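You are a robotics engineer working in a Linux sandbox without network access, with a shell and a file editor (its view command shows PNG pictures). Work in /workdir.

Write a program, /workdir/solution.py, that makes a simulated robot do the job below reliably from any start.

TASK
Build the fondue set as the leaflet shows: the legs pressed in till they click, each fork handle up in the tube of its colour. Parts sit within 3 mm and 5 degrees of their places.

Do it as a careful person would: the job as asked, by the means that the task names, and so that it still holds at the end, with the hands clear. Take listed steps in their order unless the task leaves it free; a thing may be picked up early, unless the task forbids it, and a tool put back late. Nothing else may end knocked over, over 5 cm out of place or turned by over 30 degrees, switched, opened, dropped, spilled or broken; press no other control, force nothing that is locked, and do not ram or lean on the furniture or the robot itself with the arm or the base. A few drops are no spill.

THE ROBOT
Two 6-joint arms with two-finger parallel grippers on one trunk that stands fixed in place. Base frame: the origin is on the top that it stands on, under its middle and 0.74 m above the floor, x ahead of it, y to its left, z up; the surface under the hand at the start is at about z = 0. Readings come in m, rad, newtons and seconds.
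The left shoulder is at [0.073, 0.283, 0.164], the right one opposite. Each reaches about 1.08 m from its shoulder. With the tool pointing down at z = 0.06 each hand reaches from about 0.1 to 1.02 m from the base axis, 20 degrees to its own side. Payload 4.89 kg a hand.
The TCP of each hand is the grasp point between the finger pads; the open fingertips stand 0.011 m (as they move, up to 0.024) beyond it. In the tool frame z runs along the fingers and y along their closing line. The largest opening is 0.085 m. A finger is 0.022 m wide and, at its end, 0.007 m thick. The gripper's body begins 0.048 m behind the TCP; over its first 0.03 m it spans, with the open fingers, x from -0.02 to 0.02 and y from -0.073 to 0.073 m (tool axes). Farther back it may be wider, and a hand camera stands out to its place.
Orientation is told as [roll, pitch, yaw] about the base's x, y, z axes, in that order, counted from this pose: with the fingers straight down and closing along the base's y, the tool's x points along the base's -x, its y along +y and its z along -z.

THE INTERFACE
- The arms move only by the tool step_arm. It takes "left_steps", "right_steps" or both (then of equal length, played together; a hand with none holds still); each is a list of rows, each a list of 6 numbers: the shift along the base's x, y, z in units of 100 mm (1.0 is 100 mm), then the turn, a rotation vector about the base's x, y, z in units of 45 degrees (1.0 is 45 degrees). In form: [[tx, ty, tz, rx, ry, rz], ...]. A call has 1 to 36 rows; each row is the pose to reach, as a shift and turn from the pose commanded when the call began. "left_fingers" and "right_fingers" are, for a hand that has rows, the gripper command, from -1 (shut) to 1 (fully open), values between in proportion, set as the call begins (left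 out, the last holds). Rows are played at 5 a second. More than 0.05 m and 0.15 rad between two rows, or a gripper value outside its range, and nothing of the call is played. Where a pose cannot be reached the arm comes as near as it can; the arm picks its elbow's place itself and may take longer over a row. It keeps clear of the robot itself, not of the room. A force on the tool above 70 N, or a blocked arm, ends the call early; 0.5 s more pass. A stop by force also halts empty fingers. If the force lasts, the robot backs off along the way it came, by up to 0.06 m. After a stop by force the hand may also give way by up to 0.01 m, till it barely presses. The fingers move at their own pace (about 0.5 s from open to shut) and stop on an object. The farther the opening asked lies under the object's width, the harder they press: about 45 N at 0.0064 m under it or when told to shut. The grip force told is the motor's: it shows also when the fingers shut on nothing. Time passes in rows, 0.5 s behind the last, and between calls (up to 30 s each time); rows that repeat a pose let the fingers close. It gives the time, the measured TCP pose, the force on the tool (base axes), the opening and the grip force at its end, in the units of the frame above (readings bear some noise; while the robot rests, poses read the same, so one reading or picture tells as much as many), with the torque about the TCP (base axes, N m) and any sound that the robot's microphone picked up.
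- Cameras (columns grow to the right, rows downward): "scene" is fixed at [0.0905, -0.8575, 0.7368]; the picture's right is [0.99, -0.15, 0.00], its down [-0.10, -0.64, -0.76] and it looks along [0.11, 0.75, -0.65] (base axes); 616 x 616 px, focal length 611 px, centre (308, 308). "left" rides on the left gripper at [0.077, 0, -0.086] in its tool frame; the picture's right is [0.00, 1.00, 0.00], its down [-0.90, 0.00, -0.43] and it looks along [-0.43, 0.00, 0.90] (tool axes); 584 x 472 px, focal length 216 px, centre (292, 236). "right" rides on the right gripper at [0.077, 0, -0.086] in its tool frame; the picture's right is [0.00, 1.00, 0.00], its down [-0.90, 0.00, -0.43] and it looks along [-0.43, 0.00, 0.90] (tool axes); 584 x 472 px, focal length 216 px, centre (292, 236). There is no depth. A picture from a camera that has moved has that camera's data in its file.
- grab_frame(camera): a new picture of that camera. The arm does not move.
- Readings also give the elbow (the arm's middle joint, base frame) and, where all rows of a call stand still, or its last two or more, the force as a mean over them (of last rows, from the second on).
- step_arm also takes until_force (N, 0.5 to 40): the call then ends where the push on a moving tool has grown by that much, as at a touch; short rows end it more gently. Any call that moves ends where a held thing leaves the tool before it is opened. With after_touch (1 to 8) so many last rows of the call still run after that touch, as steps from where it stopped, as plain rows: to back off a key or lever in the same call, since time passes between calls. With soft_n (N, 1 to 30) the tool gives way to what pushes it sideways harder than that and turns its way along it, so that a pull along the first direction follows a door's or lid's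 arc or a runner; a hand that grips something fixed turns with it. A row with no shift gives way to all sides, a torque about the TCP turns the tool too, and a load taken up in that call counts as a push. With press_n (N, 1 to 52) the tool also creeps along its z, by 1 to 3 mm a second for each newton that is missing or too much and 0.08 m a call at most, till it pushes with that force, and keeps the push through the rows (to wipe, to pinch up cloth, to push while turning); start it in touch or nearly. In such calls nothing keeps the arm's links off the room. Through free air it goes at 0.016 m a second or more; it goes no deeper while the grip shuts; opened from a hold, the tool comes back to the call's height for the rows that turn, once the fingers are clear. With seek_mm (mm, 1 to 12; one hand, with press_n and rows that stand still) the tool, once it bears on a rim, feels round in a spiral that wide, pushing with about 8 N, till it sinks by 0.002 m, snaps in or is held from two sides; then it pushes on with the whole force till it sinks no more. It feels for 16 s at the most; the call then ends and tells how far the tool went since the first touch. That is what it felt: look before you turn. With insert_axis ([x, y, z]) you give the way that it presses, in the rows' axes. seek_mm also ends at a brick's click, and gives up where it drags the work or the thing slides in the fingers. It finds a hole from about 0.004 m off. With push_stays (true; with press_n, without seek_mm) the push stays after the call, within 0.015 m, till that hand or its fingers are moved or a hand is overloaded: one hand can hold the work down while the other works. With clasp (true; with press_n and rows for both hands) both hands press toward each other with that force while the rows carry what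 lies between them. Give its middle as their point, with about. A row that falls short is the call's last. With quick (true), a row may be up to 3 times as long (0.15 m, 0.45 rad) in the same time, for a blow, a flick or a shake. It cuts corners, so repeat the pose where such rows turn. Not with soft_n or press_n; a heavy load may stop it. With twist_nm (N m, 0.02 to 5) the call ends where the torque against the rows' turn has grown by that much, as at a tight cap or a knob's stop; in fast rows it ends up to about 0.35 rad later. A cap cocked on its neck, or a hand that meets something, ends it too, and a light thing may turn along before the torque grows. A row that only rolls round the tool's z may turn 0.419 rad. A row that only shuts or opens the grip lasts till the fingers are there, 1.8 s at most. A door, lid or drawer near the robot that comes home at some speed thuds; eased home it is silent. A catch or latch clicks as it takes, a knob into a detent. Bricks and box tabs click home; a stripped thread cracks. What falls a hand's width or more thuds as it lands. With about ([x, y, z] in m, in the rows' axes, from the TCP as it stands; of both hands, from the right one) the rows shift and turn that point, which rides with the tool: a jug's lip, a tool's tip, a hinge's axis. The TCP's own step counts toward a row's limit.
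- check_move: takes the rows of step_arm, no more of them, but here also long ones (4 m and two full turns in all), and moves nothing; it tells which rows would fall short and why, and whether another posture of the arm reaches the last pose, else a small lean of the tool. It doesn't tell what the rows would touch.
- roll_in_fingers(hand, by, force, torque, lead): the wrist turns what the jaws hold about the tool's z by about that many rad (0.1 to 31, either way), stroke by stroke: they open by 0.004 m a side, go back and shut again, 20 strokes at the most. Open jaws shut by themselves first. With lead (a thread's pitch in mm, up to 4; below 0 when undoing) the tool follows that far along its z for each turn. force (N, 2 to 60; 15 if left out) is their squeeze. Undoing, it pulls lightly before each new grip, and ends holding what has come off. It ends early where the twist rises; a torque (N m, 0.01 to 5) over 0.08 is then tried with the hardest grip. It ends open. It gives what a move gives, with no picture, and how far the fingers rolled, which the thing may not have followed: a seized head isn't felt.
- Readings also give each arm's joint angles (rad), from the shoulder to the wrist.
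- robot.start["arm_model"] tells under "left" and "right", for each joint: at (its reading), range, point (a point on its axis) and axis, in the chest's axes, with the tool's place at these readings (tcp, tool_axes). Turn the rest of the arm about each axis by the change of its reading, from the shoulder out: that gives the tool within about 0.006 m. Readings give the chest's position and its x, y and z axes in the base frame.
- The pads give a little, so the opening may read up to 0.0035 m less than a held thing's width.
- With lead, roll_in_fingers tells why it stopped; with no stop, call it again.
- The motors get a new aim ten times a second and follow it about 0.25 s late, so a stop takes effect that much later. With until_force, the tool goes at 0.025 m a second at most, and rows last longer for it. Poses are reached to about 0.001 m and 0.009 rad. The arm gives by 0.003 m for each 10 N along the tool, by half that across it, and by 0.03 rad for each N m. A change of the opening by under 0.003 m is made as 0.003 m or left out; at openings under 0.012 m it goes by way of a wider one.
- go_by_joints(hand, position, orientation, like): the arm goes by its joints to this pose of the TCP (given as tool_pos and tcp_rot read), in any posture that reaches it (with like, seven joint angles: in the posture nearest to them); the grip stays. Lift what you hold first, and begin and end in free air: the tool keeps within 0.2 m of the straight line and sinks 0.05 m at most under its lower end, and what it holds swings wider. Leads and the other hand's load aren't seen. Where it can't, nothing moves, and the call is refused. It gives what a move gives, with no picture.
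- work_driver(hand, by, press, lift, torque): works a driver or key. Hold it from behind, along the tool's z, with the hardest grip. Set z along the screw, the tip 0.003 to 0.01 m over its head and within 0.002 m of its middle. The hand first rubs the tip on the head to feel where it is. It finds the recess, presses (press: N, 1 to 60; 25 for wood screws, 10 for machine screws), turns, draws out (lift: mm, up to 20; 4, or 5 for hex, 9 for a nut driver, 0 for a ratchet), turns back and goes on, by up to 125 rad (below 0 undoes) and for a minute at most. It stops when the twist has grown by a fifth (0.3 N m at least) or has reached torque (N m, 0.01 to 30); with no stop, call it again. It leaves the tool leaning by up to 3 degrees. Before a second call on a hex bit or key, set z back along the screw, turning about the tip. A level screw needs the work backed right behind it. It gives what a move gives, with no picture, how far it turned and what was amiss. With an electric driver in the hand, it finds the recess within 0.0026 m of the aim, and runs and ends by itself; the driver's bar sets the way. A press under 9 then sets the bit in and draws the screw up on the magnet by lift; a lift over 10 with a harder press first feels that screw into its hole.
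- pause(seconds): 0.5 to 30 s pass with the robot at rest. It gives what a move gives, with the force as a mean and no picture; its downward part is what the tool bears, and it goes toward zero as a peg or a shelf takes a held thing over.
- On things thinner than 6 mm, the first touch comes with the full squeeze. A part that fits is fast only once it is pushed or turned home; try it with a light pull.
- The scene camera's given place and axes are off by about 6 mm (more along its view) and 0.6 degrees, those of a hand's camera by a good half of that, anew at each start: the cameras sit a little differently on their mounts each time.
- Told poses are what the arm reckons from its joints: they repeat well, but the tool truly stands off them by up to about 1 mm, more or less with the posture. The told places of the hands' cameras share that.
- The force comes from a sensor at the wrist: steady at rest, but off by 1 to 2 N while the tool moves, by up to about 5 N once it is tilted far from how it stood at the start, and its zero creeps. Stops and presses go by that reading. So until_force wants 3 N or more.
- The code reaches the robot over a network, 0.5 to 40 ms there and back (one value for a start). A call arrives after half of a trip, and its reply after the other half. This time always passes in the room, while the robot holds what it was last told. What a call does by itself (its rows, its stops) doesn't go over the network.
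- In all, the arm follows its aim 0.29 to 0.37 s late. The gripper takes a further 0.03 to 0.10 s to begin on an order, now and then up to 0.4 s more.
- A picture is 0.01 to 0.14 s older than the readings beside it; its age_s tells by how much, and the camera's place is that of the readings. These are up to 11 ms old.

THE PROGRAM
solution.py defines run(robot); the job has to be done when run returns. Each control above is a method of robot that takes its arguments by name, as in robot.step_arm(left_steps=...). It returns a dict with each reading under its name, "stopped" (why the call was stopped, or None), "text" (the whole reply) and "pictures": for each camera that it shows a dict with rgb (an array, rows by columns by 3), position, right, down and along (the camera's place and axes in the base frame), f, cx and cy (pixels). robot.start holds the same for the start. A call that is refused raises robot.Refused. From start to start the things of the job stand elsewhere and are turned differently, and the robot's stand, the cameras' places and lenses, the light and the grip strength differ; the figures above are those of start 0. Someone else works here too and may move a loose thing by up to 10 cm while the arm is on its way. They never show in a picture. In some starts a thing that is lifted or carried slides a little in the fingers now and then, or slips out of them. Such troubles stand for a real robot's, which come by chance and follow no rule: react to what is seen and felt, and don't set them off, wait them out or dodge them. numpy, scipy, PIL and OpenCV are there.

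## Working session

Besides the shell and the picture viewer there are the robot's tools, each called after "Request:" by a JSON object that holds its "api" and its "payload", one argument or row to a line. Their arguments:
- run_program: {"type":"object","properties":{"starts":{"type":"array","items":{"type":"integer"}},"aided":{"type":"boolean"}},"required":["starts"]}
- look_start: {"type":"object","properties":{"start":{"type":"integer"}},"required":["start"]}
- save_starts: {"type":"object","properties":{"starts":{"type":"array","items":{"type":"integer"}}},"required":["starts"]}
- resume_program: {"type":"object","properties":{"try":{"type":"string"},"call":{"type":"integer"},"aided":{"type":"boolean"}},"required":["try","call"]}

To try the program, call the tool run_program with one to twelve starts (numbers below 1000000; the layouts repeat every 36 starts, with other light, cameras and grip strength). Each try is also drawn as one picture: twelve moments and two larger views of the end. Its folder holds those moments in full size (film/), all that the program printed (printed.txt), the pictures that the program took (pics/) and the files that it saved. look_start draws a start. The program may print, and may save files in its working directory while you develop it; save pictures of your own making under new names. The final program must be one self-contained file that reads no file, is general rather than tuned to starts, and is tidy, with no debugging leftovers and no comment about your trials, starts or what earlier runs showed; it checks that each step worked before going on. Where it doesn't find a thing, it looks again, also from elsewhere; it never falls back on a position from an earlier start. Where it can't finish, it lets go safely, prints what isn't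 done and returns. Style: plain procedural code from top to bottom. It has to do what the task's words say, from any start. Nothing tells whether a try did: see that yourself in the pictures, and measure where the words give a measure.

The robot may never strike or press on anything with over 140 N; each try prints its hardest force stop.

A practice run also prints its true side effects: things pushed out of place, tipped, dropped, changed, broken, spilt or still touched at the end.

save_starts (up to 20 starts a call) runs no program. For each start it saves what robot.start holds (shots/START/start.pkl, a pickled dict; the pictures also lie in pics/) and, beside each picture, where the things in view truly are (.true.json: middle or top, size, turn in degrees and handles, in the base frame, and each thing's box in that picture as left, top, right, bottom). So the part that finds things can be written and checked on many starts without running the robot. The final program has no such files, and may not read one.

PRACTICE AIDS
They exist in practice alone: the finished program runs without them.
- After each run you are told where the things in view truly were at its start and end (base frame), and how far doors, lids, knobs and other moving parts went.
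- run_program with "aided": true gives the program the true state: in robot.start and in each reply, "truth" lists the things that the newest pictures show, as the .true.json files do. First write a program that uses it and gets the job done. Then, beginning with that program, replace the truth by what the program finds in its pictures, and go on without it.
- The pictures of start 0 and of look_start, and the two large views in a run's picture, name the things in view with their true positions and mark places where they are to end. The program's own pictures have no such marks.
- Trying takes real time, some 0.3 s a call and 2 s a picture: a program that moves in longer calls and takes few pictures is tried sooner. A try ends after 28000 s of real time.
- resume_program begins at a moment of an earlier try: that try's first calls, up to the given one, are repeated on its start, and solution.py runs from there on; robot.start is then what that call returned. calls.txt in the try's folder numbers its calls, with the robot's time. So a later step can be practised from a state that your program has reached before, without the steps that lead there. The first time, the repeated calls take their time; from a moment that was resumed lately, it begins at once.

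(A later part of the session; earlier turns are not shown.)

```bash
cd /workdir; cat dev/src/10_geometry.py dev/src/15_parts.py dev/src/20_arm.py dev/src/30_plan.py
```

```text
"""Builds the fondue set: burner, legs, ring, pot and forks go onto the board in the leaflet's order.

Lengths are in metres, poses are 4 x 4 matrices in the base frame, and a part's own frame has its
origin in the middle of its underside.
"""
import cv2
import numpy as np
from scipy.ndimage import gaussian_filter1d, map_coordinates
from scipy.optimize import least_squares
from scipy.spatial.transform import Rotation

HANDS = ("left", "right")
OTHER = {"left": "right", "right": "left"}
DOWNWARD = np.diag([-1.0, 1.0, -1.0, 1.0])
FULL_GAP = 0.085

# What the program knows while it runs; start_up() fills it.
state = {}


# ---------------------------------------------------------------- poses

def shift(x=0.0, y=0.0, z=0.0):
    pose = np.eye(4)
    pose[:3, 3] = x, y, z
    return pose


def turn(axis, angle):
    i, j = {"x": (1, 2), "y": (2, 0), "z": (0, 1)}[axis]
    pose = np.eye(4)
    pose[i, i] = pose[j, j] = np.cos(angle)
    pose[j, i], pose[i, j] = np.sin(angle), -np.sin(angle)
    return pose


def flat_pose(x, y, yaw=0.0, z=0.0):
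    return shift(x, y, z) @ turn("z", yaw)


def small_pose(values):
    """The pose for a shift and a rotation vector, given as six numbers."""
    pose = shift(*values[:3])
    pose[:3, :3] = Rotation.from_rotvec(values[3:6]).as_matrix()
    return pose


def raised(pose, height):
    return shift(z=height) @ pose


def inverse(pose):
    return np.linalg.inv(pose)


def apply(pose, points):
    return np.asarray(points) @ pose[:3, :3].T + pose[:3, 3]


def yaw_of(pose):
    return np.arctan2(pose[1, 0], pose[0, 0])


def lean_of(pose):
    return np.arccos(np.clip(pose[2, 2], -1, 1))


def apart(a, b):
    """The level distance between two poses."""
    return np.linalg.norm(a[:2, 3] - b[:2, 3])


def turn_between(a, b):
    return Rotation.from_matrix(b[:3, :3] @ a[:3, :3].T).as_rotvec()


def unit(vectors):
    return vectors / (np.linalg.norm(vectors, axis=-1, keepdims=True) + 1e-12)


def wrapped(angle, period=2 * np.pi):
    return (angle + period / 2) % period - period / 2


# ---------------------------------------------------------------- the parts

# Outer radius and height of each kind of part.
SIZE = {"cup": (0.028, 0.024), "tin": (0.0235, 0.032), "crown": (0.028, 0.017), "leg": (0.007, 0.098),
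        "ring": (0.076, 0.010), "pot": (0.067, 0.070), "fork": (0.0065, 0.185)}
BOARD_HALF, BOARD_TOP = (0.1248, 0.0923), 0.0163
THIRDS = np.radians([90, 210, 330])
SOCKETS = 0.066 * np.stack([np.cos(THIRDS), np.sin(THIRDS)], -1)
SOCKET_RADIUS, SOCKET_TOP = 0.0114, 0.0355
COLLAR_RADIUS, COLLAR_TOP = 0.033, 0.0234
TUBES = {"red": (-0.105, -0.072), "green": (-0.105, 0.072), "blue": (0.105, -0.072), "yellow": (0.105, 0.072)}
TUBE_RADIUS, TUBE_TOP = 0.0082, 0.0713
RING_INNER = 0.056
RACK_RADIUS, RACK_TOP, RACK_FLOOR = 0.037, 0.032, 0.008
LEAFLET_TOP, LEAFLET_SLOPE = 0.28, 0.3
LEGS = ("first leg", "second leg", "third leg")
FORKS = tuple(colour + " fork" for colour in TUBES)
RODS = LEGS + FORKS
PARTS = ("pot", "ring", "tin", "crown", "cup", *FORKS, *LEGS)

# Height of each part's underside when it is in its place.
SEAT = {"cup": 0.016, "tin": 0.020, "crown": 0.040, "leg": 0.016, "ring": 0.104, "pot": 0.102, "fork": 0.016}


def kind_of(name):
    return name.split()[-1]


def blocks_of(name, pose):
    """Upright blocks (x, y, yaw, half length, half width, rounding, top) that enclose a thing."""
    kind, yaw = kind_of(name), yaw_of(pose)

    def block(spot, length, width, rounding, top):
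        return [*apply(pose, [*spot, 0.0])[:2], yaw, length, width, rounding, pose[2, 3] + top]

    if kind == "board":
        return ([block((0, 0), *BOARD_HALF, 0, BOARD_TOP), block((0, 0), 0, 0, COLLAR_RADIUS, COLLAR_TOP)]
                + [block(spot, 0, 0, SOCKET_RADIUS, SOCKET_TOP) for spot in SOCKETS]
                + [block(spot, 0, 0, TUBE_RADIUS, TUBE_TOP) for spot in TUBES.values()])
    if kind == "rack":
        return [block((0, 0), 0, 0, RACK_RADIUS, RACK_TOP - RACK_FLOOR)]
    if kind == "leaflet":
        return [block((0.15 + LEAFLET_SLOPE * top, 0), 0.15, 1.0, 0, top) for top in np.linspace(0.04, LEAFLET_TOP, 5)]
    radius, height = SIZE[kind]
    if lean_of(pose) > 0.7:
        middle = apply(pose, [0, 0, height / 2])
        length = height / 2 * np.sin(lean_of(pose))
        return [[*middle[:2], np.arctan2(pose[1, 2], pose[0, 2]), length, 0, radius, middle[2] + radius]]
    handles = [block((0, 0), 0.088, 0.018, 0, 0.062)] if kind == "pot" else []
    return [block((0, 0), 0, 0, radius, height)] + handles


def balls_of(kind):
    """Balls (x, y, z, radius) that fill a part, in its own frame."""
    radius, height = SIZE[kind]
    if kind in ("leg", "fork"):
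        return np.array([[0, 0, z, radius] for z in np.arange(radius, height, 0.015)])
    size = min(height / 2, radius) + 0.004
    balls = [[(radius - size + 0.004) * np.cos(a), (radius - size + 0.004) * np.sin(a), height / 2, size]
             for a in np.linspace(0, 2 * np.pi, 24 if kind == "ring" else 8, endpoint=False)]
    return np.array(balls + ([[x, 0, 0.055, 0.02] for x in (-0.075, 0.075)] if kind == "pot" else []))


# ---------------------------------------------------------------- the arms' shape

# A posture is (swing of the first joint, forward reach of the wrist, height of the TCP, pitch of
# the wrist, fifth joint, sixth joint). The left arm is the mirror image of the right one.
SHOULDER_HEIGHT, UPPER_ARM, FOREARM = 0.164, 0.425, 0.392
SIDE_OFFSET, WRIST_LINK, WRIST_TO_TCP = 0.134, 0.100, 0.242
UP = np.array([0.0, 0.0, 1.0])
TRUNK = np.array([[0.0, 0.0, 0.025, 0.052], [0.0, 0.0, 0.07, 0.045], [0.04, 0.0, 0.09, 0.035], [-0.12, 0.0, 0.97, 0.17]]
                 + [[-0.01 - 0.012 * k, 0.0, 0.11 + 0.05 * k, max(0.033, 0.004 * k)] for k in range(19)])


def mirror_of(hand):
    return np.array([1.0, -1.0 if hand == "left" else 1.0, 1.0])


def dot(a, b):
    return (a * b).sum(-1)


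def swing_axes(swing):
    zero = np.zeros_like(swing)
    return np.stack([np.cos(swing), np.sin(swing), zero], -1), np.stack([-np.sin(swing), np.cos(swing), zero], -1)


def postures_of(hand, poses):
    """The postures that give these tool poses; NaN where the wrist would be too near the base."""
    poses, mirror = np.reshape(poses, (-1, 4, 4)), mirror_of(hand)
    tool_x, tool_z = poses[:, :3, 0] * mirror, poses[:, :3, 2] * mirror
    wrist = (poses[:, :3, 3] - state["base"][hand]) * mirror - WRIST_TO_TCP * tool_z
    radius = np.hypot(wrist[:, 0], wrist[:, 1])
    radius = np.where(radius > SIDE_OFFSET + 0.015, radius, np.nan)
    swing = np.arctan2(wrist[:, 1], wrist[:, 0]) - np.arcsin(SIDE_OFFSET / radius)
    ahead, side = swing_axes(swing)
    pitch = np.arctan2(-dot(tool_z, ahead), -tool_z[:, 2])
    link = np.cos(pitch)[:, None] * ahead - np.sin(pitch)[:, None] * UP
    sixth = np.arctan2(-dot(tool_x, np.cross(tool_z, link)), -dot(tool_x, link))
    fifth = np.arccos(np.clip(dot(tool_z, side), -1, 1))
    return np.stack([swing, np.sqrt(radius ** 2 - SIDE_OFFSET ** 2), poses[:, 2, 3], pitch, fifth, sixth], -1)


def skeleton(hand, postures):
    """Tool poses, points and axes along the arm, and whether the joints allow each posture."""
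    swing, reach, height, pitch, fifth, sixth = np.reshape(postures, (-1, 6)).T[:, :, None]
    ahead, side = swing_axes(swing[:, 0])
    link = np.cos(pitch) * ahead - np.sin(pitch) * UP
    tool_z = -np.sin(fifth) * (np.sin(pitch) * ahead + np.cos(pitch) * UP) + np.cos(fifth) * side
    tool_x = -np.cos(sixth) * link - np.sin(sixth) * np.cross(tool_z, link)
    wrist = reach * ahead + (height - WRIST_TO_TCP * tool_z[:, 2:]) * UP
    forearm_end = wrist - WRIST_LINK * link
    forward, rise = dot(forearm_end, ahead), forearm_end[:, 2] - SHOULDER_HEIGHT
    bend = np.arccos(np.clip((forward ** 2 + rise ** 2 - UPPER_ARM ** 2 - FOREARM ** 2) / (2 * UPPER_ARM * FOREARM), -1, 1))
    lift = np.arctan2(forward, rise) - np.arctan2(FOREARM * np.sin(bend), UPPER_ARM + FOREARM * np.cos(bend))
    elbow = UPPER_ARM * (np.sin(lift)[:, None] * ahead + np.cos(lift)[:, None] * UP) + SHOULDER_HEIGHT * UP
    allowed = ((abs(swing[:, 0]) < 2.85) & (lift > -1.5) & (bend > 0.3) & (bend < 2.78)
               & (lift + bend - pitch[:, 0] > -1.0) & (abs(fifth[:, 0] - np.pi / 2) < 1.1) & (abs(sixth[:, 0]) < 2.9))
    mirror, base = mirror_of(hand), state["base"][hand]
    tool_x, tool_z, side = tool_x * mirror, tool_z * mirror, side * mirror
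    wrist = wrist * mirror + base + SIDE_OFFSET * side
    poses = np.tile(np.eye(4), (len(wrist), 1, 1))
    poses[:, :3] = np.stack([tool_x, np.cross(tool_z, tool_x), tool_z, wrist + WRIST_TO_TCP * tool_z], -1)
    return {"poses": poses, "allowed": allowed, "side": side, "link": link * mirror, "wrist": wrist,
            "shoulder": np.tile(base + SHOULDER_HEIGHT * UP, (len(wrist), 1)), "elbow": elbow * mirror + base,
            "forearm_end": forearm_end * mirror + base}


def fingertip_reach(gap):
    """How far the fingertips stand beyond the TCP at this opening."""
    return 0.011 + 0.05715 * (np.cos(np.arcsin(gap / 0.1143 - 0.1045)) - 0.769)


def hand_balls(gap):
    """The gripper and its camera as balls (x, y, z, radius) in the tool frame."""
    tip, half = fingertip_reach(gap), gap / 2
    balls = [[0.0, 0.0, -0.078, 0.03], [0.0, 0.0, -0.11, 0.042], [0.045, 0.0, -0.115, 0.025],
             [0.081, -0.009, -0.097, 0.026], [0.081, 0.009, -0.097, 0.026]]
    for sign in (-1, 1):
        balls += [[x, sign * (half + 0.0035), tip - back, 0.005] for x in (-0.007, 0.007) for back in (0.005, 0.018)]
        balls += [[0.0, sign * (half + 0.008), tip - 0.037, 0.013], [0.0, sign * (half + 0.014), tip - 0.054, 0.017],
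                  [0.0, sign * (0.04 + 0.3 * half), -0.066, 0.021]]
    return np.array(balls)


def ball_row(start, end, count, radius):
    centres = start[:, None] + (end - start)[:, None] * np.linspace(0, 1, count)[None, :, None]
    return np.concatenate([centres, np.full(centres.shape[:2] + (1,), radius)], -1)


def balls_at(poses, balls):
    centres = np.einsum("nij,bj->nbi", poses[:, :3, :3], balls[:, :3]) + poses[:, None, :3, 3]
    return np.concatenate([centres, np.tile(balls[None, :, 3:], (len(poses), 1, 1))], -1)


def arm_balls(arm, gap):
    """Balls round the arm's near part, its forearm, and its wrist and hand, for each posture."""
    shoulder, elbow, side, end, wrist = arm["shoulder"], arm["elbow"], arm["side"], arm["forearm_end"], arm["wrist"]
    tool_z = arm["poses"][:, :3, 2]
    near = [ball_row(shoulder - 0.15 * UP, shoulder - 0.15 * UP, 1, 0.078),
            ball_row(shoulder - 0.1 * UP, shoulder + 0.015 * UP, 4, 0.063),
            ball_row(shoulder + 0.05 * side, shoulder + 0.162 * side, 5, 0.064),
            ball_row(shoulder + 0.138 * side, elbow + 0.138 * side, 11, 0.052)]
    middle = [ball_row(elbow + 0.16 * side, elbow, 4, 0.064), ball_row(elbow, end, 9, 0.046)]
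    far = [ball_row(end - 0.015 * side, end + 0.13 * side, 5, 0.044),
           ball_row(wrist - 0.125 * arm["link"], wrist, 4, 0.044),
           ball_row(wrist - 0.025 * tool_z, wrist + 0.09 * tool_z, 4, 0.044), balls_at(arm["poses"], hand_balls(gap))]
    return [np.concatenate(rows, 1) for rows in (near, middle, far)]


def shoulder_balls(arm):
    """The shoulder's housing sweeps low over the table, so it is given a wide berth there."""
    return ball_row(arm["shoulder"] + 0.05 * arm["side"], arm["shoulder"] + 0.15 * arm["side"], 5, 0.085)


def ball_gaps(balls, others):
    """For each posture, the least distance between two sets of balls."""
    balls, others = balls.astype(np.float32), others.astype(np.float32)
    cross = balls[..., :3] @ np.swapaxes(others[..., :3], -1, -2)
    squares = dot(balls[..., :3], balls[..., :3])[..., :, None] + dot(others[..., :3], others[..., :3])[..., None, :]
    return (np.sqrt(np.maximum(squares - 2 * cross, 0)) - balls[..., :, None, 3] - others[..., None, :, 3]).min((-1, -2))


def block_gaps(balls, blocks):
    """The least distance to upright blocks (x, y, yaw, half length, half width, rounding, top)."""
    balls = balls.astype(np.float32)
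    x, y, yaw, length, width, rounding, top = np.transpose(blocks).astype(np.float32)
    dx, dy = balls[..., 0, None] - x, balls[..., 1, None] - y
    along = np.maximum(abs(dx * np.cos(yaw) + dy * np.sin(yaw)) - length, 0)
    across = np.maximum(abs(dy * np.cos(yaw) - dx * np.sin(yaw)) - width, 0)
    level = np.maximum(np.sqrt(along ** 2 + across ** 2) - rounding, 0)
    return (np.sqrt((level ** 2 + np.maximum(balls[..., 2, None] - top, 0) ** 2).min(-1)) - balls[..., 3]).min(-1)


# ---------------------------------------------------------------- clearance and routes

CRUISING_HEIGHT = 0.24


def table_blocks(without=()):
    blocks = [block for name, pose in state["where"].items() if name not in without for block in blocks_of(name, pose)]
    return np.array(blocks + [[0, 0, 0, 2, 2, 0, 0]])


def posture_now(hand):
    return postures_of(hand, state["aim"][hand])[0]


def body_of(hand, posture):
    return np.concatenate(arm_balls(skeleton(hand, posture), FULL_GAP), 1)[0]


def clearance(hand, postures, gap, load=None, touching=(), other=None):
    """The room left round the arm in each posture: for the arm as a whole, and for the hand among the things.

    load is (name, its pose in the tool frame). touching names the things that hand and load may touch.
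    other is the other arm's posture; without it only that arm's base counts.
    """
    arm = skeleton(hand, np.nan_to_num(postures))
    near, middle, far = arm_balls(arm, gap)
    carried = (load[0],) if load else ()
    among_things = block_gaps(far, table_blocks(carried + tuple(touching)))
    if load:
        load_balls = balls_at(arm["poses"] @ load[1], balls_of(kind_of(load[0])))
        far = np.concatenate([far, load_balls], 1)
        if not touching:
            among_things = np.minimum(among_things, block_gaps(load_balls, table_blocks(carried)))
    others = body_of(OTHER[hand], posture_now(OTHER[hand]) if other is None else other)
    whole = np.concatenate([near, middle, far], 1)
    room = np.min([block_gaps(np.concatenate([shoulder_balls(arm), near[:, 10:], middle], 1), table_blocks(carried)) - 0.002,
                   ball_gaps(far, near) - 0.008, ball_gaps(far[:, 13:], middle) - 0.008,
                   ball_gaps(whole, TRUNK) - 0.008, ball_gaps(whole, others[:5] if other is None else others) - 0.02], 0)
    return np.where(arm["allowed"] & np.isfinite(postures).all(-1).reshape(-1), room, -1.0), among_things


def between(corners):
    """Postures along straight pieces through these postures, finely spaced."""
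    pieces = []
    for a, b in zip(corners, corners[1:]):
        change = abs(b - a)
        way = np.linalg.norm([change[0] * (max(a[1], b[1]) + 0.15), change[1], change[2]]) + 0.25 * change[3:5].sum()
        pieces.append(np.linspace(a, b, int(max(way / 0.021, change[[0, 3, 4, 5]].sum() / 0.13)) + 2)[1:])
    return np.concatenate([[corners[0]]] + pieces)


def find_route(hand, start, goal, gap, load=None, other=None):
    """Postures from start to goal, as low as the things on the table allow; None if there is no way."""
    (low, high), top = free_swing(hand), max(start[2], goal[2])
    if load is None and abs(goal - start)[:2].max() > 0.06:
        top = max(top, CRUISING_HEIGHT)
    if not low <= goal[0] <= high:
        return None
    for height in top + np.array([0.0, 0.04, 0.09, 0.15, 0.22, 0.3]):
        for limits in ((0.0, 1.0), (0.3, 0.72), (0.3, 0.4)):
            aloft = np.array([start, goal])
            aloft[:, 1], aloft[:, 2] = np.clip(aloft[:, 1], *limits), height
            route = between([start, *aloft, goal])
            room, among_things = clearance(hand, route, gap, load, other=other)
            if room[1:].min() >= min(0, max(room[0], -0.03)) - 1e-4 and among_things.min() >= min(0.02, *among_things[[0, -1]]) - 0.001:
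                return route
    return None


def free_swing(hand):
    """The range that the first joint can turn through before the shoulder meets something."""
    now = posture_now(hand)[0]
    if not state["where"]:
        return now - 0.02, now + 0.02
    swings = np.arange(-2.84, 2.85, 0.02)
    postures = np.array([[swing, 0.4, 0.4, 0, np.pi / 2, 0] for swing in swings])
    shoulder = shoulder_balls(skeleton(hand, postures))
    blocked = swings[(block_gaps(shoulder, table_blocks(state["held"])) < 0.002) & (abs(swings - now) > 0.02)]
    return max([-2.85, *blocked[blocked < now]]), min([2.85, *blocked[blocked > now]])


def waiting_postures(hand):
    """Raised postures in which an arm can wait, the handiest first."""
    now, (low, high) = posture_now(hand), free_swing(hand)
    swings = np.unique(np.clip(np.radians(np.arange(-150, 151, 15)), low + 0.06, high - 0.06))
    postures = np.array([[swing, reach, height, 0, np.pi / 2, np.clip(now[5], -1.5, 1.5)]
                         for swing in swings for reach, height in ((0.36, 0.36), (0.22, 0.5), (0.2, 0.64))])
    return postures[np.argsort(abs(postures[:, 0] + 0.5) + 0.3 * abs(postures[:, 0] - now[0]) + 3 * postures[:, 2])]


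def plan_trip(hand, stops):
    """Plans a visit to each stop in turn; a stop is (poses, finger gap, load), reached at its first pose.

    Gives the route on which the other arm makes room (None if it needn't) and the route to the first stop.
    """
    other, start = OTHER[hand], posture_now(hand)
    routes, swept = [], []
    for poses, gap, load in stops:
        work = postures_of(hand, poses)
        route = find_route(hand, routes[-1][-1] if routes else start, work[0], gap, load) if np.isfinite(work).all() else None
        if route is None:
            return None
        routes.append(route)
        arm = skeleton(hand, np.concatenate([route[2::2], work]))
        balls = arm_balls(arm, gap) + ([balls_at(arm["poses"] @ load[1], balls_of(kind_of(load[0])))] if load else [])
        swept.append(np.concatenate(balls, 1).reshape(-1, 4))
    swept, route = np.concatenate(swept), routes[0]

    def room_beside(posture):
        return ball_gaps(body_of(other, posture)[5:], swept)

    if room_beside(posture_now(other)) > 0.06:
        return None, route
    waiting = waiting_postures(other)
    waiting = waiting[clearance(other, waiting, FULL_GAP)[0] > 0]
    rooms = np.minimum([room_beside(posture) for posture in waiting], 0.08)
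    for k in np.argsort(-rooms, kind="stable")[:6]:
        if rooms[k] > max(0.02, room_beside(posture_now(other)) + 0.005):
            aside = find_route(other, posture_now(other), waiting[k], FULL_GAP, other=start)
            if aside is not None:
                return aside, route
    return (None, route) if room_beside(posture_now(other)) > 0.02 else None
```

```bash
cd /workdir; cat dev/src/40_move.py dev/src/50_outlines.py dev/src/52_vision.py
```

```text
# ---------------------------------------------------------------- moving

def tool_pose(hand):
    reading = state["reading"]
    pose = shift(*reading[hand + "_tool_pos"])
    pose[:3, :3] = Rotation.from_euler("xyz", reading[hand + "_tcp_rot"]).as_matrix()
    return pose @ DOWNWARD


def gap_of(hand):
    return state["reading"][hand + "_finger_gap"]


def rows_for(hand, poses):
    start = state["aim"][hand]
    return [[float(v) for v in (*(pose[:3, 3] - start[:3, 3]) * 10, *turn_between(start, pose) / (np.pi / 4))]
            for pose in poses]


def blend(a, b, share):
    pose = shift(*(a[:3, 3] + share * (b[:3, 3] - a[:3, 3])))
    pose[:3, :3] = Rotation.from_rotvec(share * turn_between(a, b)).as_matrix() @ a[:3, :3]
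    return pose


def play(hand, poses, gap=None, **options):
    """One step_arm call through these poses; tells whether the hand got to the last one."""
    options[hand + "_steps"] = rows_for(hand, poses)
    if gap is not None:
        options[hand + "_fingers"] = float(np.clip(2 * gap / FULL_GAP - 1, -1, 1))
    try:
        reply = state["reading"] = state["robot"].step_arm(**options)
    except state["robot"].Refused:
        return False
    state["clicks"] += sum("snap" in line or "click" in line for line in reply["text"].splitlines() if line.startswith("heard"))
    measured = tool_pose(hand)
    arrived = (not reply["stopped"] and np.linalg.norm(measured[:3, 3] - poses[-1][:3, 3]) < 0.004
               and np.linalg.norm(turn_between(measured, poses[-1])) < 0.05)
    state["aim"][hand] = blend(poses[-1], measured, 0.4) if arrived and "press_n" not in options else measured
    return arrived


def straight(hand, goal, step=0.03, rest=0, **options):
    """Moves the tool along a straight line, by at most step in each row."""
    start = state["aim"][hand]
    count = max(np.linalg.norm(goal[:3, 3] - start[:3, 3]) / step, np.linalg.norm(turn_between(start, goal)) / 0.1, 1)
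    count = min(int(np.ceil(count)), 36 - rest)
    return play(hand, [blend(start, goal, k / count) for k in range(1, count + 1)] + [goal] * rest, **options)


def follow(hand, route, gap=None):
    """Moves the arm along a route of postures and lets it come to rest."""
    poses = list(skeleton(hand, route)["poses"])
    rows, last = [], state["aim"][hand]
    for pose, following in zip(poses, poses[1:]):
        if np.linalg.norm(following[:3, 3] - last[:3, 3]) > 0.044 or np.linalg.norm(turn_between(last, following)) > 0.135:
            rows.append(pose)
            last = pose
    rows += [poses[-1]] * 2
    calls = -(-len(rows) // 21)
    return all(play(hand, [rows[k] for k in chunk], gap) for chunk in np.array_split(np.arange(len(rows)), calls))


def take_trip(hand, trip, gap=None):
    if trip is None or (trip[0] is not None and not follow(OTHER[hand], trip[0])):
        return False
    return follow(hand, trip[1], gap)


def travel(hand, poses, gap=None, load=None):
    """Takes the hand to the first of these poses, after the other arm has made room for all of them."""
    return take_trip(hand, plan_trip(hand, [(poses, gap_of(hand) if load else FULL_GAP, load)]), gap)


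def set_fingers(hand, gap):
    play(hand, [state["aim"][hand]] * 4, gap)


# ---------------------------------------------------------------- what the parts look like

# An outline is an array with a row for each piece of edge: its point, its direction, two normals that must
# face the camera for it to show, the radius of the rod whose side it is, and the paint on its left.
HUES = {"red": (0, 35), "orange": (14, 40), "yellow": (46, 40), "green": (125, 65), "teal": (188, 40), "blue": (226, 42)}
PAINTS = ("any", "dark", *HUES)
NOWHERE = np.zeros(3)


def edge_rows(points, directions, paint, first=NOWHERE, second=NOWHERE, radius=0.0):
    columns = np.broadcast_arrays(points, directions, first, second)
    return np.concatenate([*columns, np.tile([radius, PAINTS.index(paint)], (len(points), 1))], 1)


def circle(radius, height, paint, count, spot=(0, 0), hole=False, facing=0, seen_from=1):
    """A level circle. With facing, only the part whose wall faces the camera (1) or away from it (-1)."""
    angles = np.arange(count) * 2 * np.pi / count
    outward = np.stack([np.cos(angles), np.sin(angles), 0 * angles], -1)
    wall = -outward if hole else outward
    return edge_rows([*spot, height] + radius * outward, seen_from * np.cross(UP, wall), paint, seen_from * UP, facing * wall)


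def sides(radius, bottom, top, paint, count, spot=(0, 0)):
    points = np.linspace([*spot, bottom], [*spot, top], count + 2)[1:-1]
    return np.concatenate([edge_rows(points, sign * UP, paint, radius=radius) for sign in (1, -1)])


def ends(radius, bottom, top, paint, count, spot=(0, 0), hole=False):
    """The two ends of a drum, as far as they stand against the background."""
    return np.concatenate([circle(radius, top, paint, count, spot, hole, -1), circle(radius, bottom, paint, count, spot, hole, 1),
                           circle(radius, top, paint, count, spot, hole, 1, -1), circle(radius, bottom, paint, count, spot, hole, -1, -1)])


def line(start, end, paint, count, facing=0):
    direction = unit(np.subtract(end, start))
    return edge_rows(np.linspace(start, end, count + 2)[1:-1], direction, paint, UP, facing * np.cross(direction, UP))


def half_turned(rows):
    return np.concatenate([rows, rows * ([-1, -1, 1] * 4 + [1, 1])])


def tube(colour, spot):
    return [ends(TUBE_RADIUS, BOARD_TOP, TUBE_TOP, colour, 16, spot), sides(TUBE_RADIUS, BOARD_TOP, TUBE_TOP, colour, 8, spot)]


def make_outlines():
    length, width = BOARD_HALF
    collar = [circle(COLLAR_RADIUS, COLLAR_TOP, "yellow", 36), circle(0.0298, COLLAR_TOP, "yellow", 36, hole=True, facing=-1),
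              circle(0.0293, BOARD_TOP, "yellow", 36, hole=True, facing=1)]
    board = collar + [half_turned(np.concatenate([
        line((length, 0.01 - width, BOARD_TOP), (length, width - 0.01, BOARD_TOP), "any", 14, -1),
        line((length - 0.01, width, BOARD_TOP), (0.01 - length, width, BOARD_TOP), "any", 18, -1)]))]
    for spot in SOCKETS:
        board += [circle(SOCKET_RADIUS, SOCKET_TOP, "yellow", 20, spot, facing=-1), circle(0.0086, SOCKET_TOP, "dark", 14, spot),
                  circle(0.0109, BOARD_TOP, "yellow", 14, spot, facing=1)]
    for colour, spot in TUBES.items():
        board += tube(colour, spot)
    ring = [ends(0.076, 0.0006, 0.010, "dark", 60), ends(RING_INNER, 0.0006, 0.010, "dark", 48, hole=True)]
    rim = [circle(0.0669, 0.070, "orange", 60, facing=-1), circle(0.0631, 0.070, "orange", 72, hole=True)]
    handle = [(0.068, -0.0174, 0.0605), (0.0875, -0.0174, 0.0605), (0.0875, 0.0174, 0.0605), (0.068, 0.0174, 0.0605)]
    leg = [sides(0.0069, 0.026, 0.088, "dark", 10), circle(0.0069, 0.088, "dark", 24, facing=-1)]
    outlines = {
        "collar": collar, "board": board, "round ring": ring, "round pot": rim,
        "cup": [circle(0.0282, 0.0237, "any", 48), circle(0.0253, 0.0237, "any", 48), circle(0.025, 0.0036, "any", 36, hole=True, facing=1)],
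        "tin": [ends(0.0231, 0.0004, 0.0313, "teal", 36), circle(0.019, 0.0322, "teal", 48, hole=True)],
        "crown": [ends(0.0275, 0.0, 0.017, "yellow", 48), ends(0.0078, 0.0143, 0.017, "yellow", 16, hole=True)],
        "ring": ring + [circle(0.004, 0.010, "dark", 12, spot) for spot in SOCKETS],
        "pot": rim + [half_turned(np.concatenate([line(a, b, "orange", 6) for a, b in zip(handle, handle[1:])]))],
        "leg": leg + [sides(0.0069, 0.0, 0.026, "dark", 5), circle(0.0066, 0.0, "dark", 16, facing=1)],
        "racked leg": leg + [circle(0.0075, RACK_TOP - RACK_FLOOR, "dark", 16, facing=1)],
        "held leg": [sides(0.0069, 0.03, 0.07, "dark", 6), circle(0.0069, 0.088, "dark", 48, facing=-1)],
        "leg hole": [circle(0.0075, RACK_TOP - RACK_FLOOR, "dark", 16)], "fork hole": [circle(0.0035, RACK_TOP - RACK_FLOOR, "dark", 16)]}
    for colour in TUBES:
        outlines[colour + " tube"] = tube(colour, (0, 0))
        outlines[colour + " handle"] = [sides(0.0056, 0.125, 0.185, colour, 9), circle(0.0062, 0.1844, colour, 20, facing=-1)]
        fork = outlines[colour + " handle"] + [sides(0.0061, 0.115, 0.185, "any", 5), sides(0.0017, 0.03, 0.112, "any", 5),
                                               circle(0.0053, 0.115, "any", 12, facing=1), circle(0.0062, 0.1844, "any", 16, facing=-1)]
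        outlines[colour + " fork"] = fork
        outlines["held " + colour + " fork"] = [sides(0.0059, 0.118, 0.15, colour, 6), circle(0.0062, 0.1844, "dark", 48, facing=-1),
                                                circle(0.0053, 0.115, colour, 28, facing=1)]
        outlines["racked " + colour + " fork"] = fork + [circle(0.0035, RACK_TOP - RACK_FLOOR, "dark", 14, facing=1)]
    return {name: np.concatenate(pieces).astype(np.float32) for name, pieces in outlines.items()}


OUTLINES = make_outlines()


# ---------------------------------------------------------------- pictures

def balanced(rgb):
    """The picture's colours, with the grey table as the white point."""
    rgb = rgb.astype(np.float32)
    pixels = rgb[:260:4, ::4].reshape(-1, 3)
    grey = pixels[(np.ptp(pixels, axis=1) < 0.3 * pixels.max(1)) & (pixels.max(1) > 60)]
    grey = grey if len(grey) > 50 else np.full((1, 3), 170.0)
    return rgb / np.median(grey[grey.sum(1) >= np.median(grey.sum(1))], 0).astype(np.float32)


def paint_maps(rgb):
    """How much of each paint every pixel shows."""
    tone = rgb.mean(2) / (rgb.mean(2) + 0.6)
    red, green, blue = np.moveaxis(rgb / (rgb.max(2, keepdims=True) + 0.35), 2, 0)
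    a, b = red - (green + blue) / 2, (green - blue) * 0.866
    maps = [1.5 * tone, -1.5 * tone]
    for hue, spread in np.radians(list(HUES.values())):
        along, across = a * np.cos(hue) + b * np.sin(hue), b * np.cos(hue) - a * np.sin(hue)
        maps.append(np.maximum(along - abs(across) / np.tan(spread) - 0.04, 0))
    return np.array(maps, np.float32)


def masked(view, shapes):
    """The view without the pixels that these convex shapes, each given by its corners, cover."""
    free, to_camera = view["free"].astype(np.uint8), inverse(camera_of(view))
    for corners in shapes:
        points = apply(to_camera, corners)
        if points[:, 2].min() > 0.005:
            pixels = points[:, :2] / points[:, 2:] * view["focal"] + view["centre"]
            cv2.fillConvexPoly(free, cv2.convexHull(np.round(pixels).astype(np.int32)), 0)
    return dict(view, free=free > 0)


def robot_shapes(hand, tool, gap, postures):
    """The fingers, arms and trunk, as far as they may stand in this hand's picture."""
    tip, half = fingertip_reach(gap), gap / 2
    pad = [(0.012, half - 0.0003, tip + 0.001), (0.012, half + 0.008, tip + 0.001),
           (0.012, half - 0.0003, tip - 0.04), (0.012, half + 0.016, tip - 0.04)]
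    links = [(0.015, half + 0.004, tip - 0.032), (0.015, half + 0.02, tip - 0.032), (0.02, 0.01, -0.06), (0.018, 0.05 + 0.3 * half, -0.06)]
    fingers = [apply(tool, [(k * x, sign * y, z) for x, y, z in corners for k in (-1, 1)]) for sign in (-1, 1) for corners in (pad, links)]
    own = np.concatenate(arm_balls(skeleton(hand, postures[hand]), gap)[:2], 1)[0]
    around = unit(np.random.default_rng(0).normal(size=(60, 3)))
    return fingers + [ball[:3] + ball[3] * around for ball in np.concatenate([own, body_of(OTHER[hand], postures[OTHER[hand]]), TRUNK])]


def part_shape(name, pose):
    radius, height = SIZE[kind_of(name)]
    levels = [(0.003, 0.0), (radius, 0.115)] if name in FORKS else [(radius, 0.0)]
    return apply(pose, np.concatenate([circle(r + 0.0008, z, "any", 24)[:, :3] for r, z in levels + [(radius, height)]]))


def make_view(hand, picture, tool, gap, postures):
    pose, rgb = shift(*picture["position"]), balanced(picture["rgb"])
    pose[:3, :3] = Rotation.from_matrix(np.transpose([picture["right"], picture["down"], picture["along"]])).as_matrix()
    view = {"hand": hand, "told": pose, "focal": float(picture["f"]), "centre": np.float32([picture["cx"], picture["cy"]]) - 0.5,
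            "maps": paint_maps(rgb), "colours": np.moveaxis(rgb, 2, 0).copy(), "free": np.zeros(rgb.shape[:2], bool), "spots": {}}
    smooth = [cv2.GaussianBlur(layer, (0, 0), 0.8) for layer in view["maps"]]
    slopes = np.array([[cv2.Sobel(layer, -1, k, 1 - k) / 8 for layer in smooth] for k in (1, 0)]).reshape(2, -1)
    view["slopes"] = slopes / np.sqrt((slopes ** 2).sum(0) + 0.025 ** 2)
    view["free"][3:385, 3:-3] = True
    return masked(view, robot_shapes(hand, tool, gap, postures))


def look(hand):
    reply = state["robot"].grab_frame(camera=hand)
    return make_view(hand, reply["pictures"][hand], tool_pose(hand), gap_of(hand), {side: posture_now(side) for side in HANDS})


def camera_of(view):
    return view["told"] @ state["mount"][view["hand"]]


def project(view, outline, pose, offsets=np.zeros((1, 3))):
    """Where the outline lies in the picture when the part is at the pose, shifted by each offset.

    Gives the pieces' points and outward normals in the camera's frame and their pixels, each as an array of
    coordinates by offsets by pieces, then the pixels' numbers, and which pieces show.
    """
    to_camera = inverse(camera_of(view))
    placed = (to_camera @ pose).astype(np.float32)
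    points, directions, first, second = ((placed[:3, :3] @ outline[:, k:k + 3].T)[:, None] for k in (0, 3, 6, 9))
    points = points + (placed[:3, 3] + offsets @ to_camera[:3, :3].T).T.astype(np.float32)[:, :, None]
    normals = np.array([points[k - 2] * directions[k - 1] - points[k - 1] * directions[k - 2] for k in range(3)])
    normals /= np.sqrt((normals ** 2).sum(0) + 1e-12)
    points += outline[:, 12] * normals
    pixels = points[:2] * (view["focal"] / np.maximum(points[2], 0.001)) + view["centre"][:, None, None]
    height, width = view["free"].shape
    numbers = np.clip(pixels[1] + 0.5, 0, height - 1).astype(np.int32) * width + np.clip(pixels[0] + 0.5, 0, width - 1).astype(np.int32)
    shown = view["free"].take(numbers) & ((first * points).sum(0) <= 0) & ((second * points).sum(0) <= 0)
    return points, normals, pixels, numbers, shown


def agreement(view, outline, pose, offsets=np.zeros((1, 3))):
    """For each offset, how well the picture's edges run along the outline (1 at best), and how much of it shows."""
    paints = outline[:, 13].astype(np.int32)
    _, normals, _, numbers, shown = project(view, outline, pose, offsets)
    slopes = view["slopes"].take(numbers + paints * view["free"].size, axis=1)
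    along = -(slopes * normals[:2]).sum(0) / np.sqrt((normals[:2] ** 2).sum(0) + 1e-12)
    values = np.where(paints == 0, 2 * along ** 2 - (slopes ** 2).sum(0), along * abs(along))
    full = np.where(outline[:, 8] < 0, 0, np.where(outline[:, 9:12].any(1), 0.5, 1)).sum()
    return (values * shown).sum(1) / np.maximum(shown.sum(1), 0.5 * full), np.minimum(shown.sum(1) / full, 1)


def edge_errors(view, outline, pose, reach):
    """Finds the edge near each piece of the outline: its point, normal (per pixel), distance in pixels, strength and row."""
    points, normals, pixels, _, shown = project(view, outline, pose)
    points, normals, pixels, paints = points[:, shown].T, normals[:, shown].T, pixels[:, shown].T, outline[shown[0], 13]
    outward, steps = unit(normals[:, :2]), np.arange(-reach - 1.5, reach + 1.6, 0.25)
    colours = painted = 0.0
    for aside in (-0.7, 0.0, 0.7):
        x, y = np.moveaxis((pixels + aside * outward[:, ::-1] * [-1, 1])[:, None] + outward[:, None] * steps[:, None], -1, 0)
        painted = painted + map_coordinates(view["maps"], [paints[:, None] + 0 * steps, y, x], order=1, mode="nearest") / 3
        colours = colours + np.array([map_coordinates(layer, [y, x], order=1, mode="nearest") for layer in view["colours"]]) / 3
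    steep = 4 * np.sqrt((gaussian_filter1d(colours, 2.0, axis=2, order=1) ** 2).mean(0))
    drops = np.where(paints[:, None] == 0, steep, -4 * gaussian_filter1d(painted, 3.0, axis=1, order=1))
    peaks = (steep[:, 1:-1] >= steep[:, :-2]) & (steep[:, 1:-1] > steep[:, 2:]) & (abs(steps[1:-1]) <= reach)
    merit = peaks * (drops * steep * np.exp(-2 * (steps / reach) ** 2))[:, 1:-1]
    k, index = merit.argmax(1) + 1, np.arange(len(points))
    before, best, after = steep[index, k - 1], steep[index, k], steep[index, k + 1]
    errors = steps[k] + 0.125 * (before - after) / np.minimum(before - 2 * best + after, -1e-9)
    strengths = np.minimum(best / 0.12, 1) * np.minimum(drops[index, k] / 0.05, 1)
    good = (merit.max(1) > 0) & (strengths > 0.08)
    per_pixel = view["focal"] / points[:, 2] / np.linalg.norm(normals[:, :2], axis=1)
    return points[good], (normals * per_pixel[:, None])[good], errors[good], strengths[good], np.flatnonzero(shown[0])[good]


def as_seen(view, outline, pose):
    """The pieces of the outline that show clearly in the picture, moved onto the edges found there."""
    _, normals, errors, strengths, rows = edge_errors(view, outline, pose, 2)
    seen = outline[rows]
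    seen[:, :3] += (normals * (errors / dot(normals, normals))[:, None]) @ (inverse(camera_of(view)) @ pose)[:3, :3]
    return seen[strengths > 0.3]


def fit(views, outline, pose, slack, pivot=None, reaches=(4, 3, 2, 1.5, 1.5), mount_slack=0.0):
    """Moves the pose till the outline lies on the pictures' edges.

    slack is the likely size of the shifts and turns along the pivot's axes. With mount_slack the camera's
    seat on the hand is corrected too.
    """
    pivot, hand = pose if pivot is None else pivot, views[0]["hand"]
    slack, change = np.concatenate([slack, mount_slack * np.array([1, 1, 1, 3, 3, 3])]), np.zeros(12)
    start, mount = inverse(pivot) @ pose, state["mount"][hand]
    for reach in reaches:
        rows, errors, strengths = [], [], []
        for view in views:
            points, normals, error, strength, _ = edge_errors(view, outline, pose, reach)
            frame = inverse(pivot) @ camera_of(view)
            local = normals @ frame[:3, :3].T
            rows.append(np.hstack([local, np.cross(apply(frame, points) - change[:3], local), -normals, -np.cross(points, normals)]))
            errors.append(error)
            strengths.append(strength)
        rows, strengths = np.concatenate(rows), np.concatenate(strengths)
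        rows, wanted, step = rows * slack, np.concatenate(errors) + rows @ change, change / np.maximum(slack, 1e-12)
        for width in (reach / 2, reach / 3, reach / 4):
            weights = strengths / (1 + ((wanted - rows @ step) / width) ** 2) / 0.6 ** 2
            step = np.linalg.solve(rows.T * weights @ rows + np.eye(12), rows.T * weights @ wanted)
        change = step * slack
        pose, state["mount"][hand] = pivot @ small_pose(change[:6]) @ start, mount @ small_pose(change[6:])
    return pose


def search(view, outline, pose, low, high, step):
    """The level shifts of the pose, between two corners, that suit the picture best, as poses."""
    xs, ys = (np.arange(low[k], high[k] + step / 2, step) for k in (0, 1))
    offsets = np.stack(np.meshgrid(xs, ys, [0.0]), -1).reshape(-1, 3)
    outline = outline[outline[:, 8] >= 0] if lean_of(pose) < 0.7 else outline
    mixed = outline[np.random.default_rng(0).permutation(len(outline))]
    for count, keep in ((12, len(offsets) // 6 + 1000), (36, 1000), (len(mixed), 300)):
        scores = [agreement(view, mixed[:count], pose, chunk)[0] for chunk in np.array_split(offsets, len(offsets) // 2000 + 1)]
        offsets = offsets[np.argsort(-np.concatenate(scores))[:keep]]
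    found = []
    while len(offsets) and len(found) < 5:
        found.append(shift(*offsets[0]) @ pose)
        offsets = offsets[np.linalg.norm(offsets - offsets[0], axis=1) > 0.02]
    return found
```

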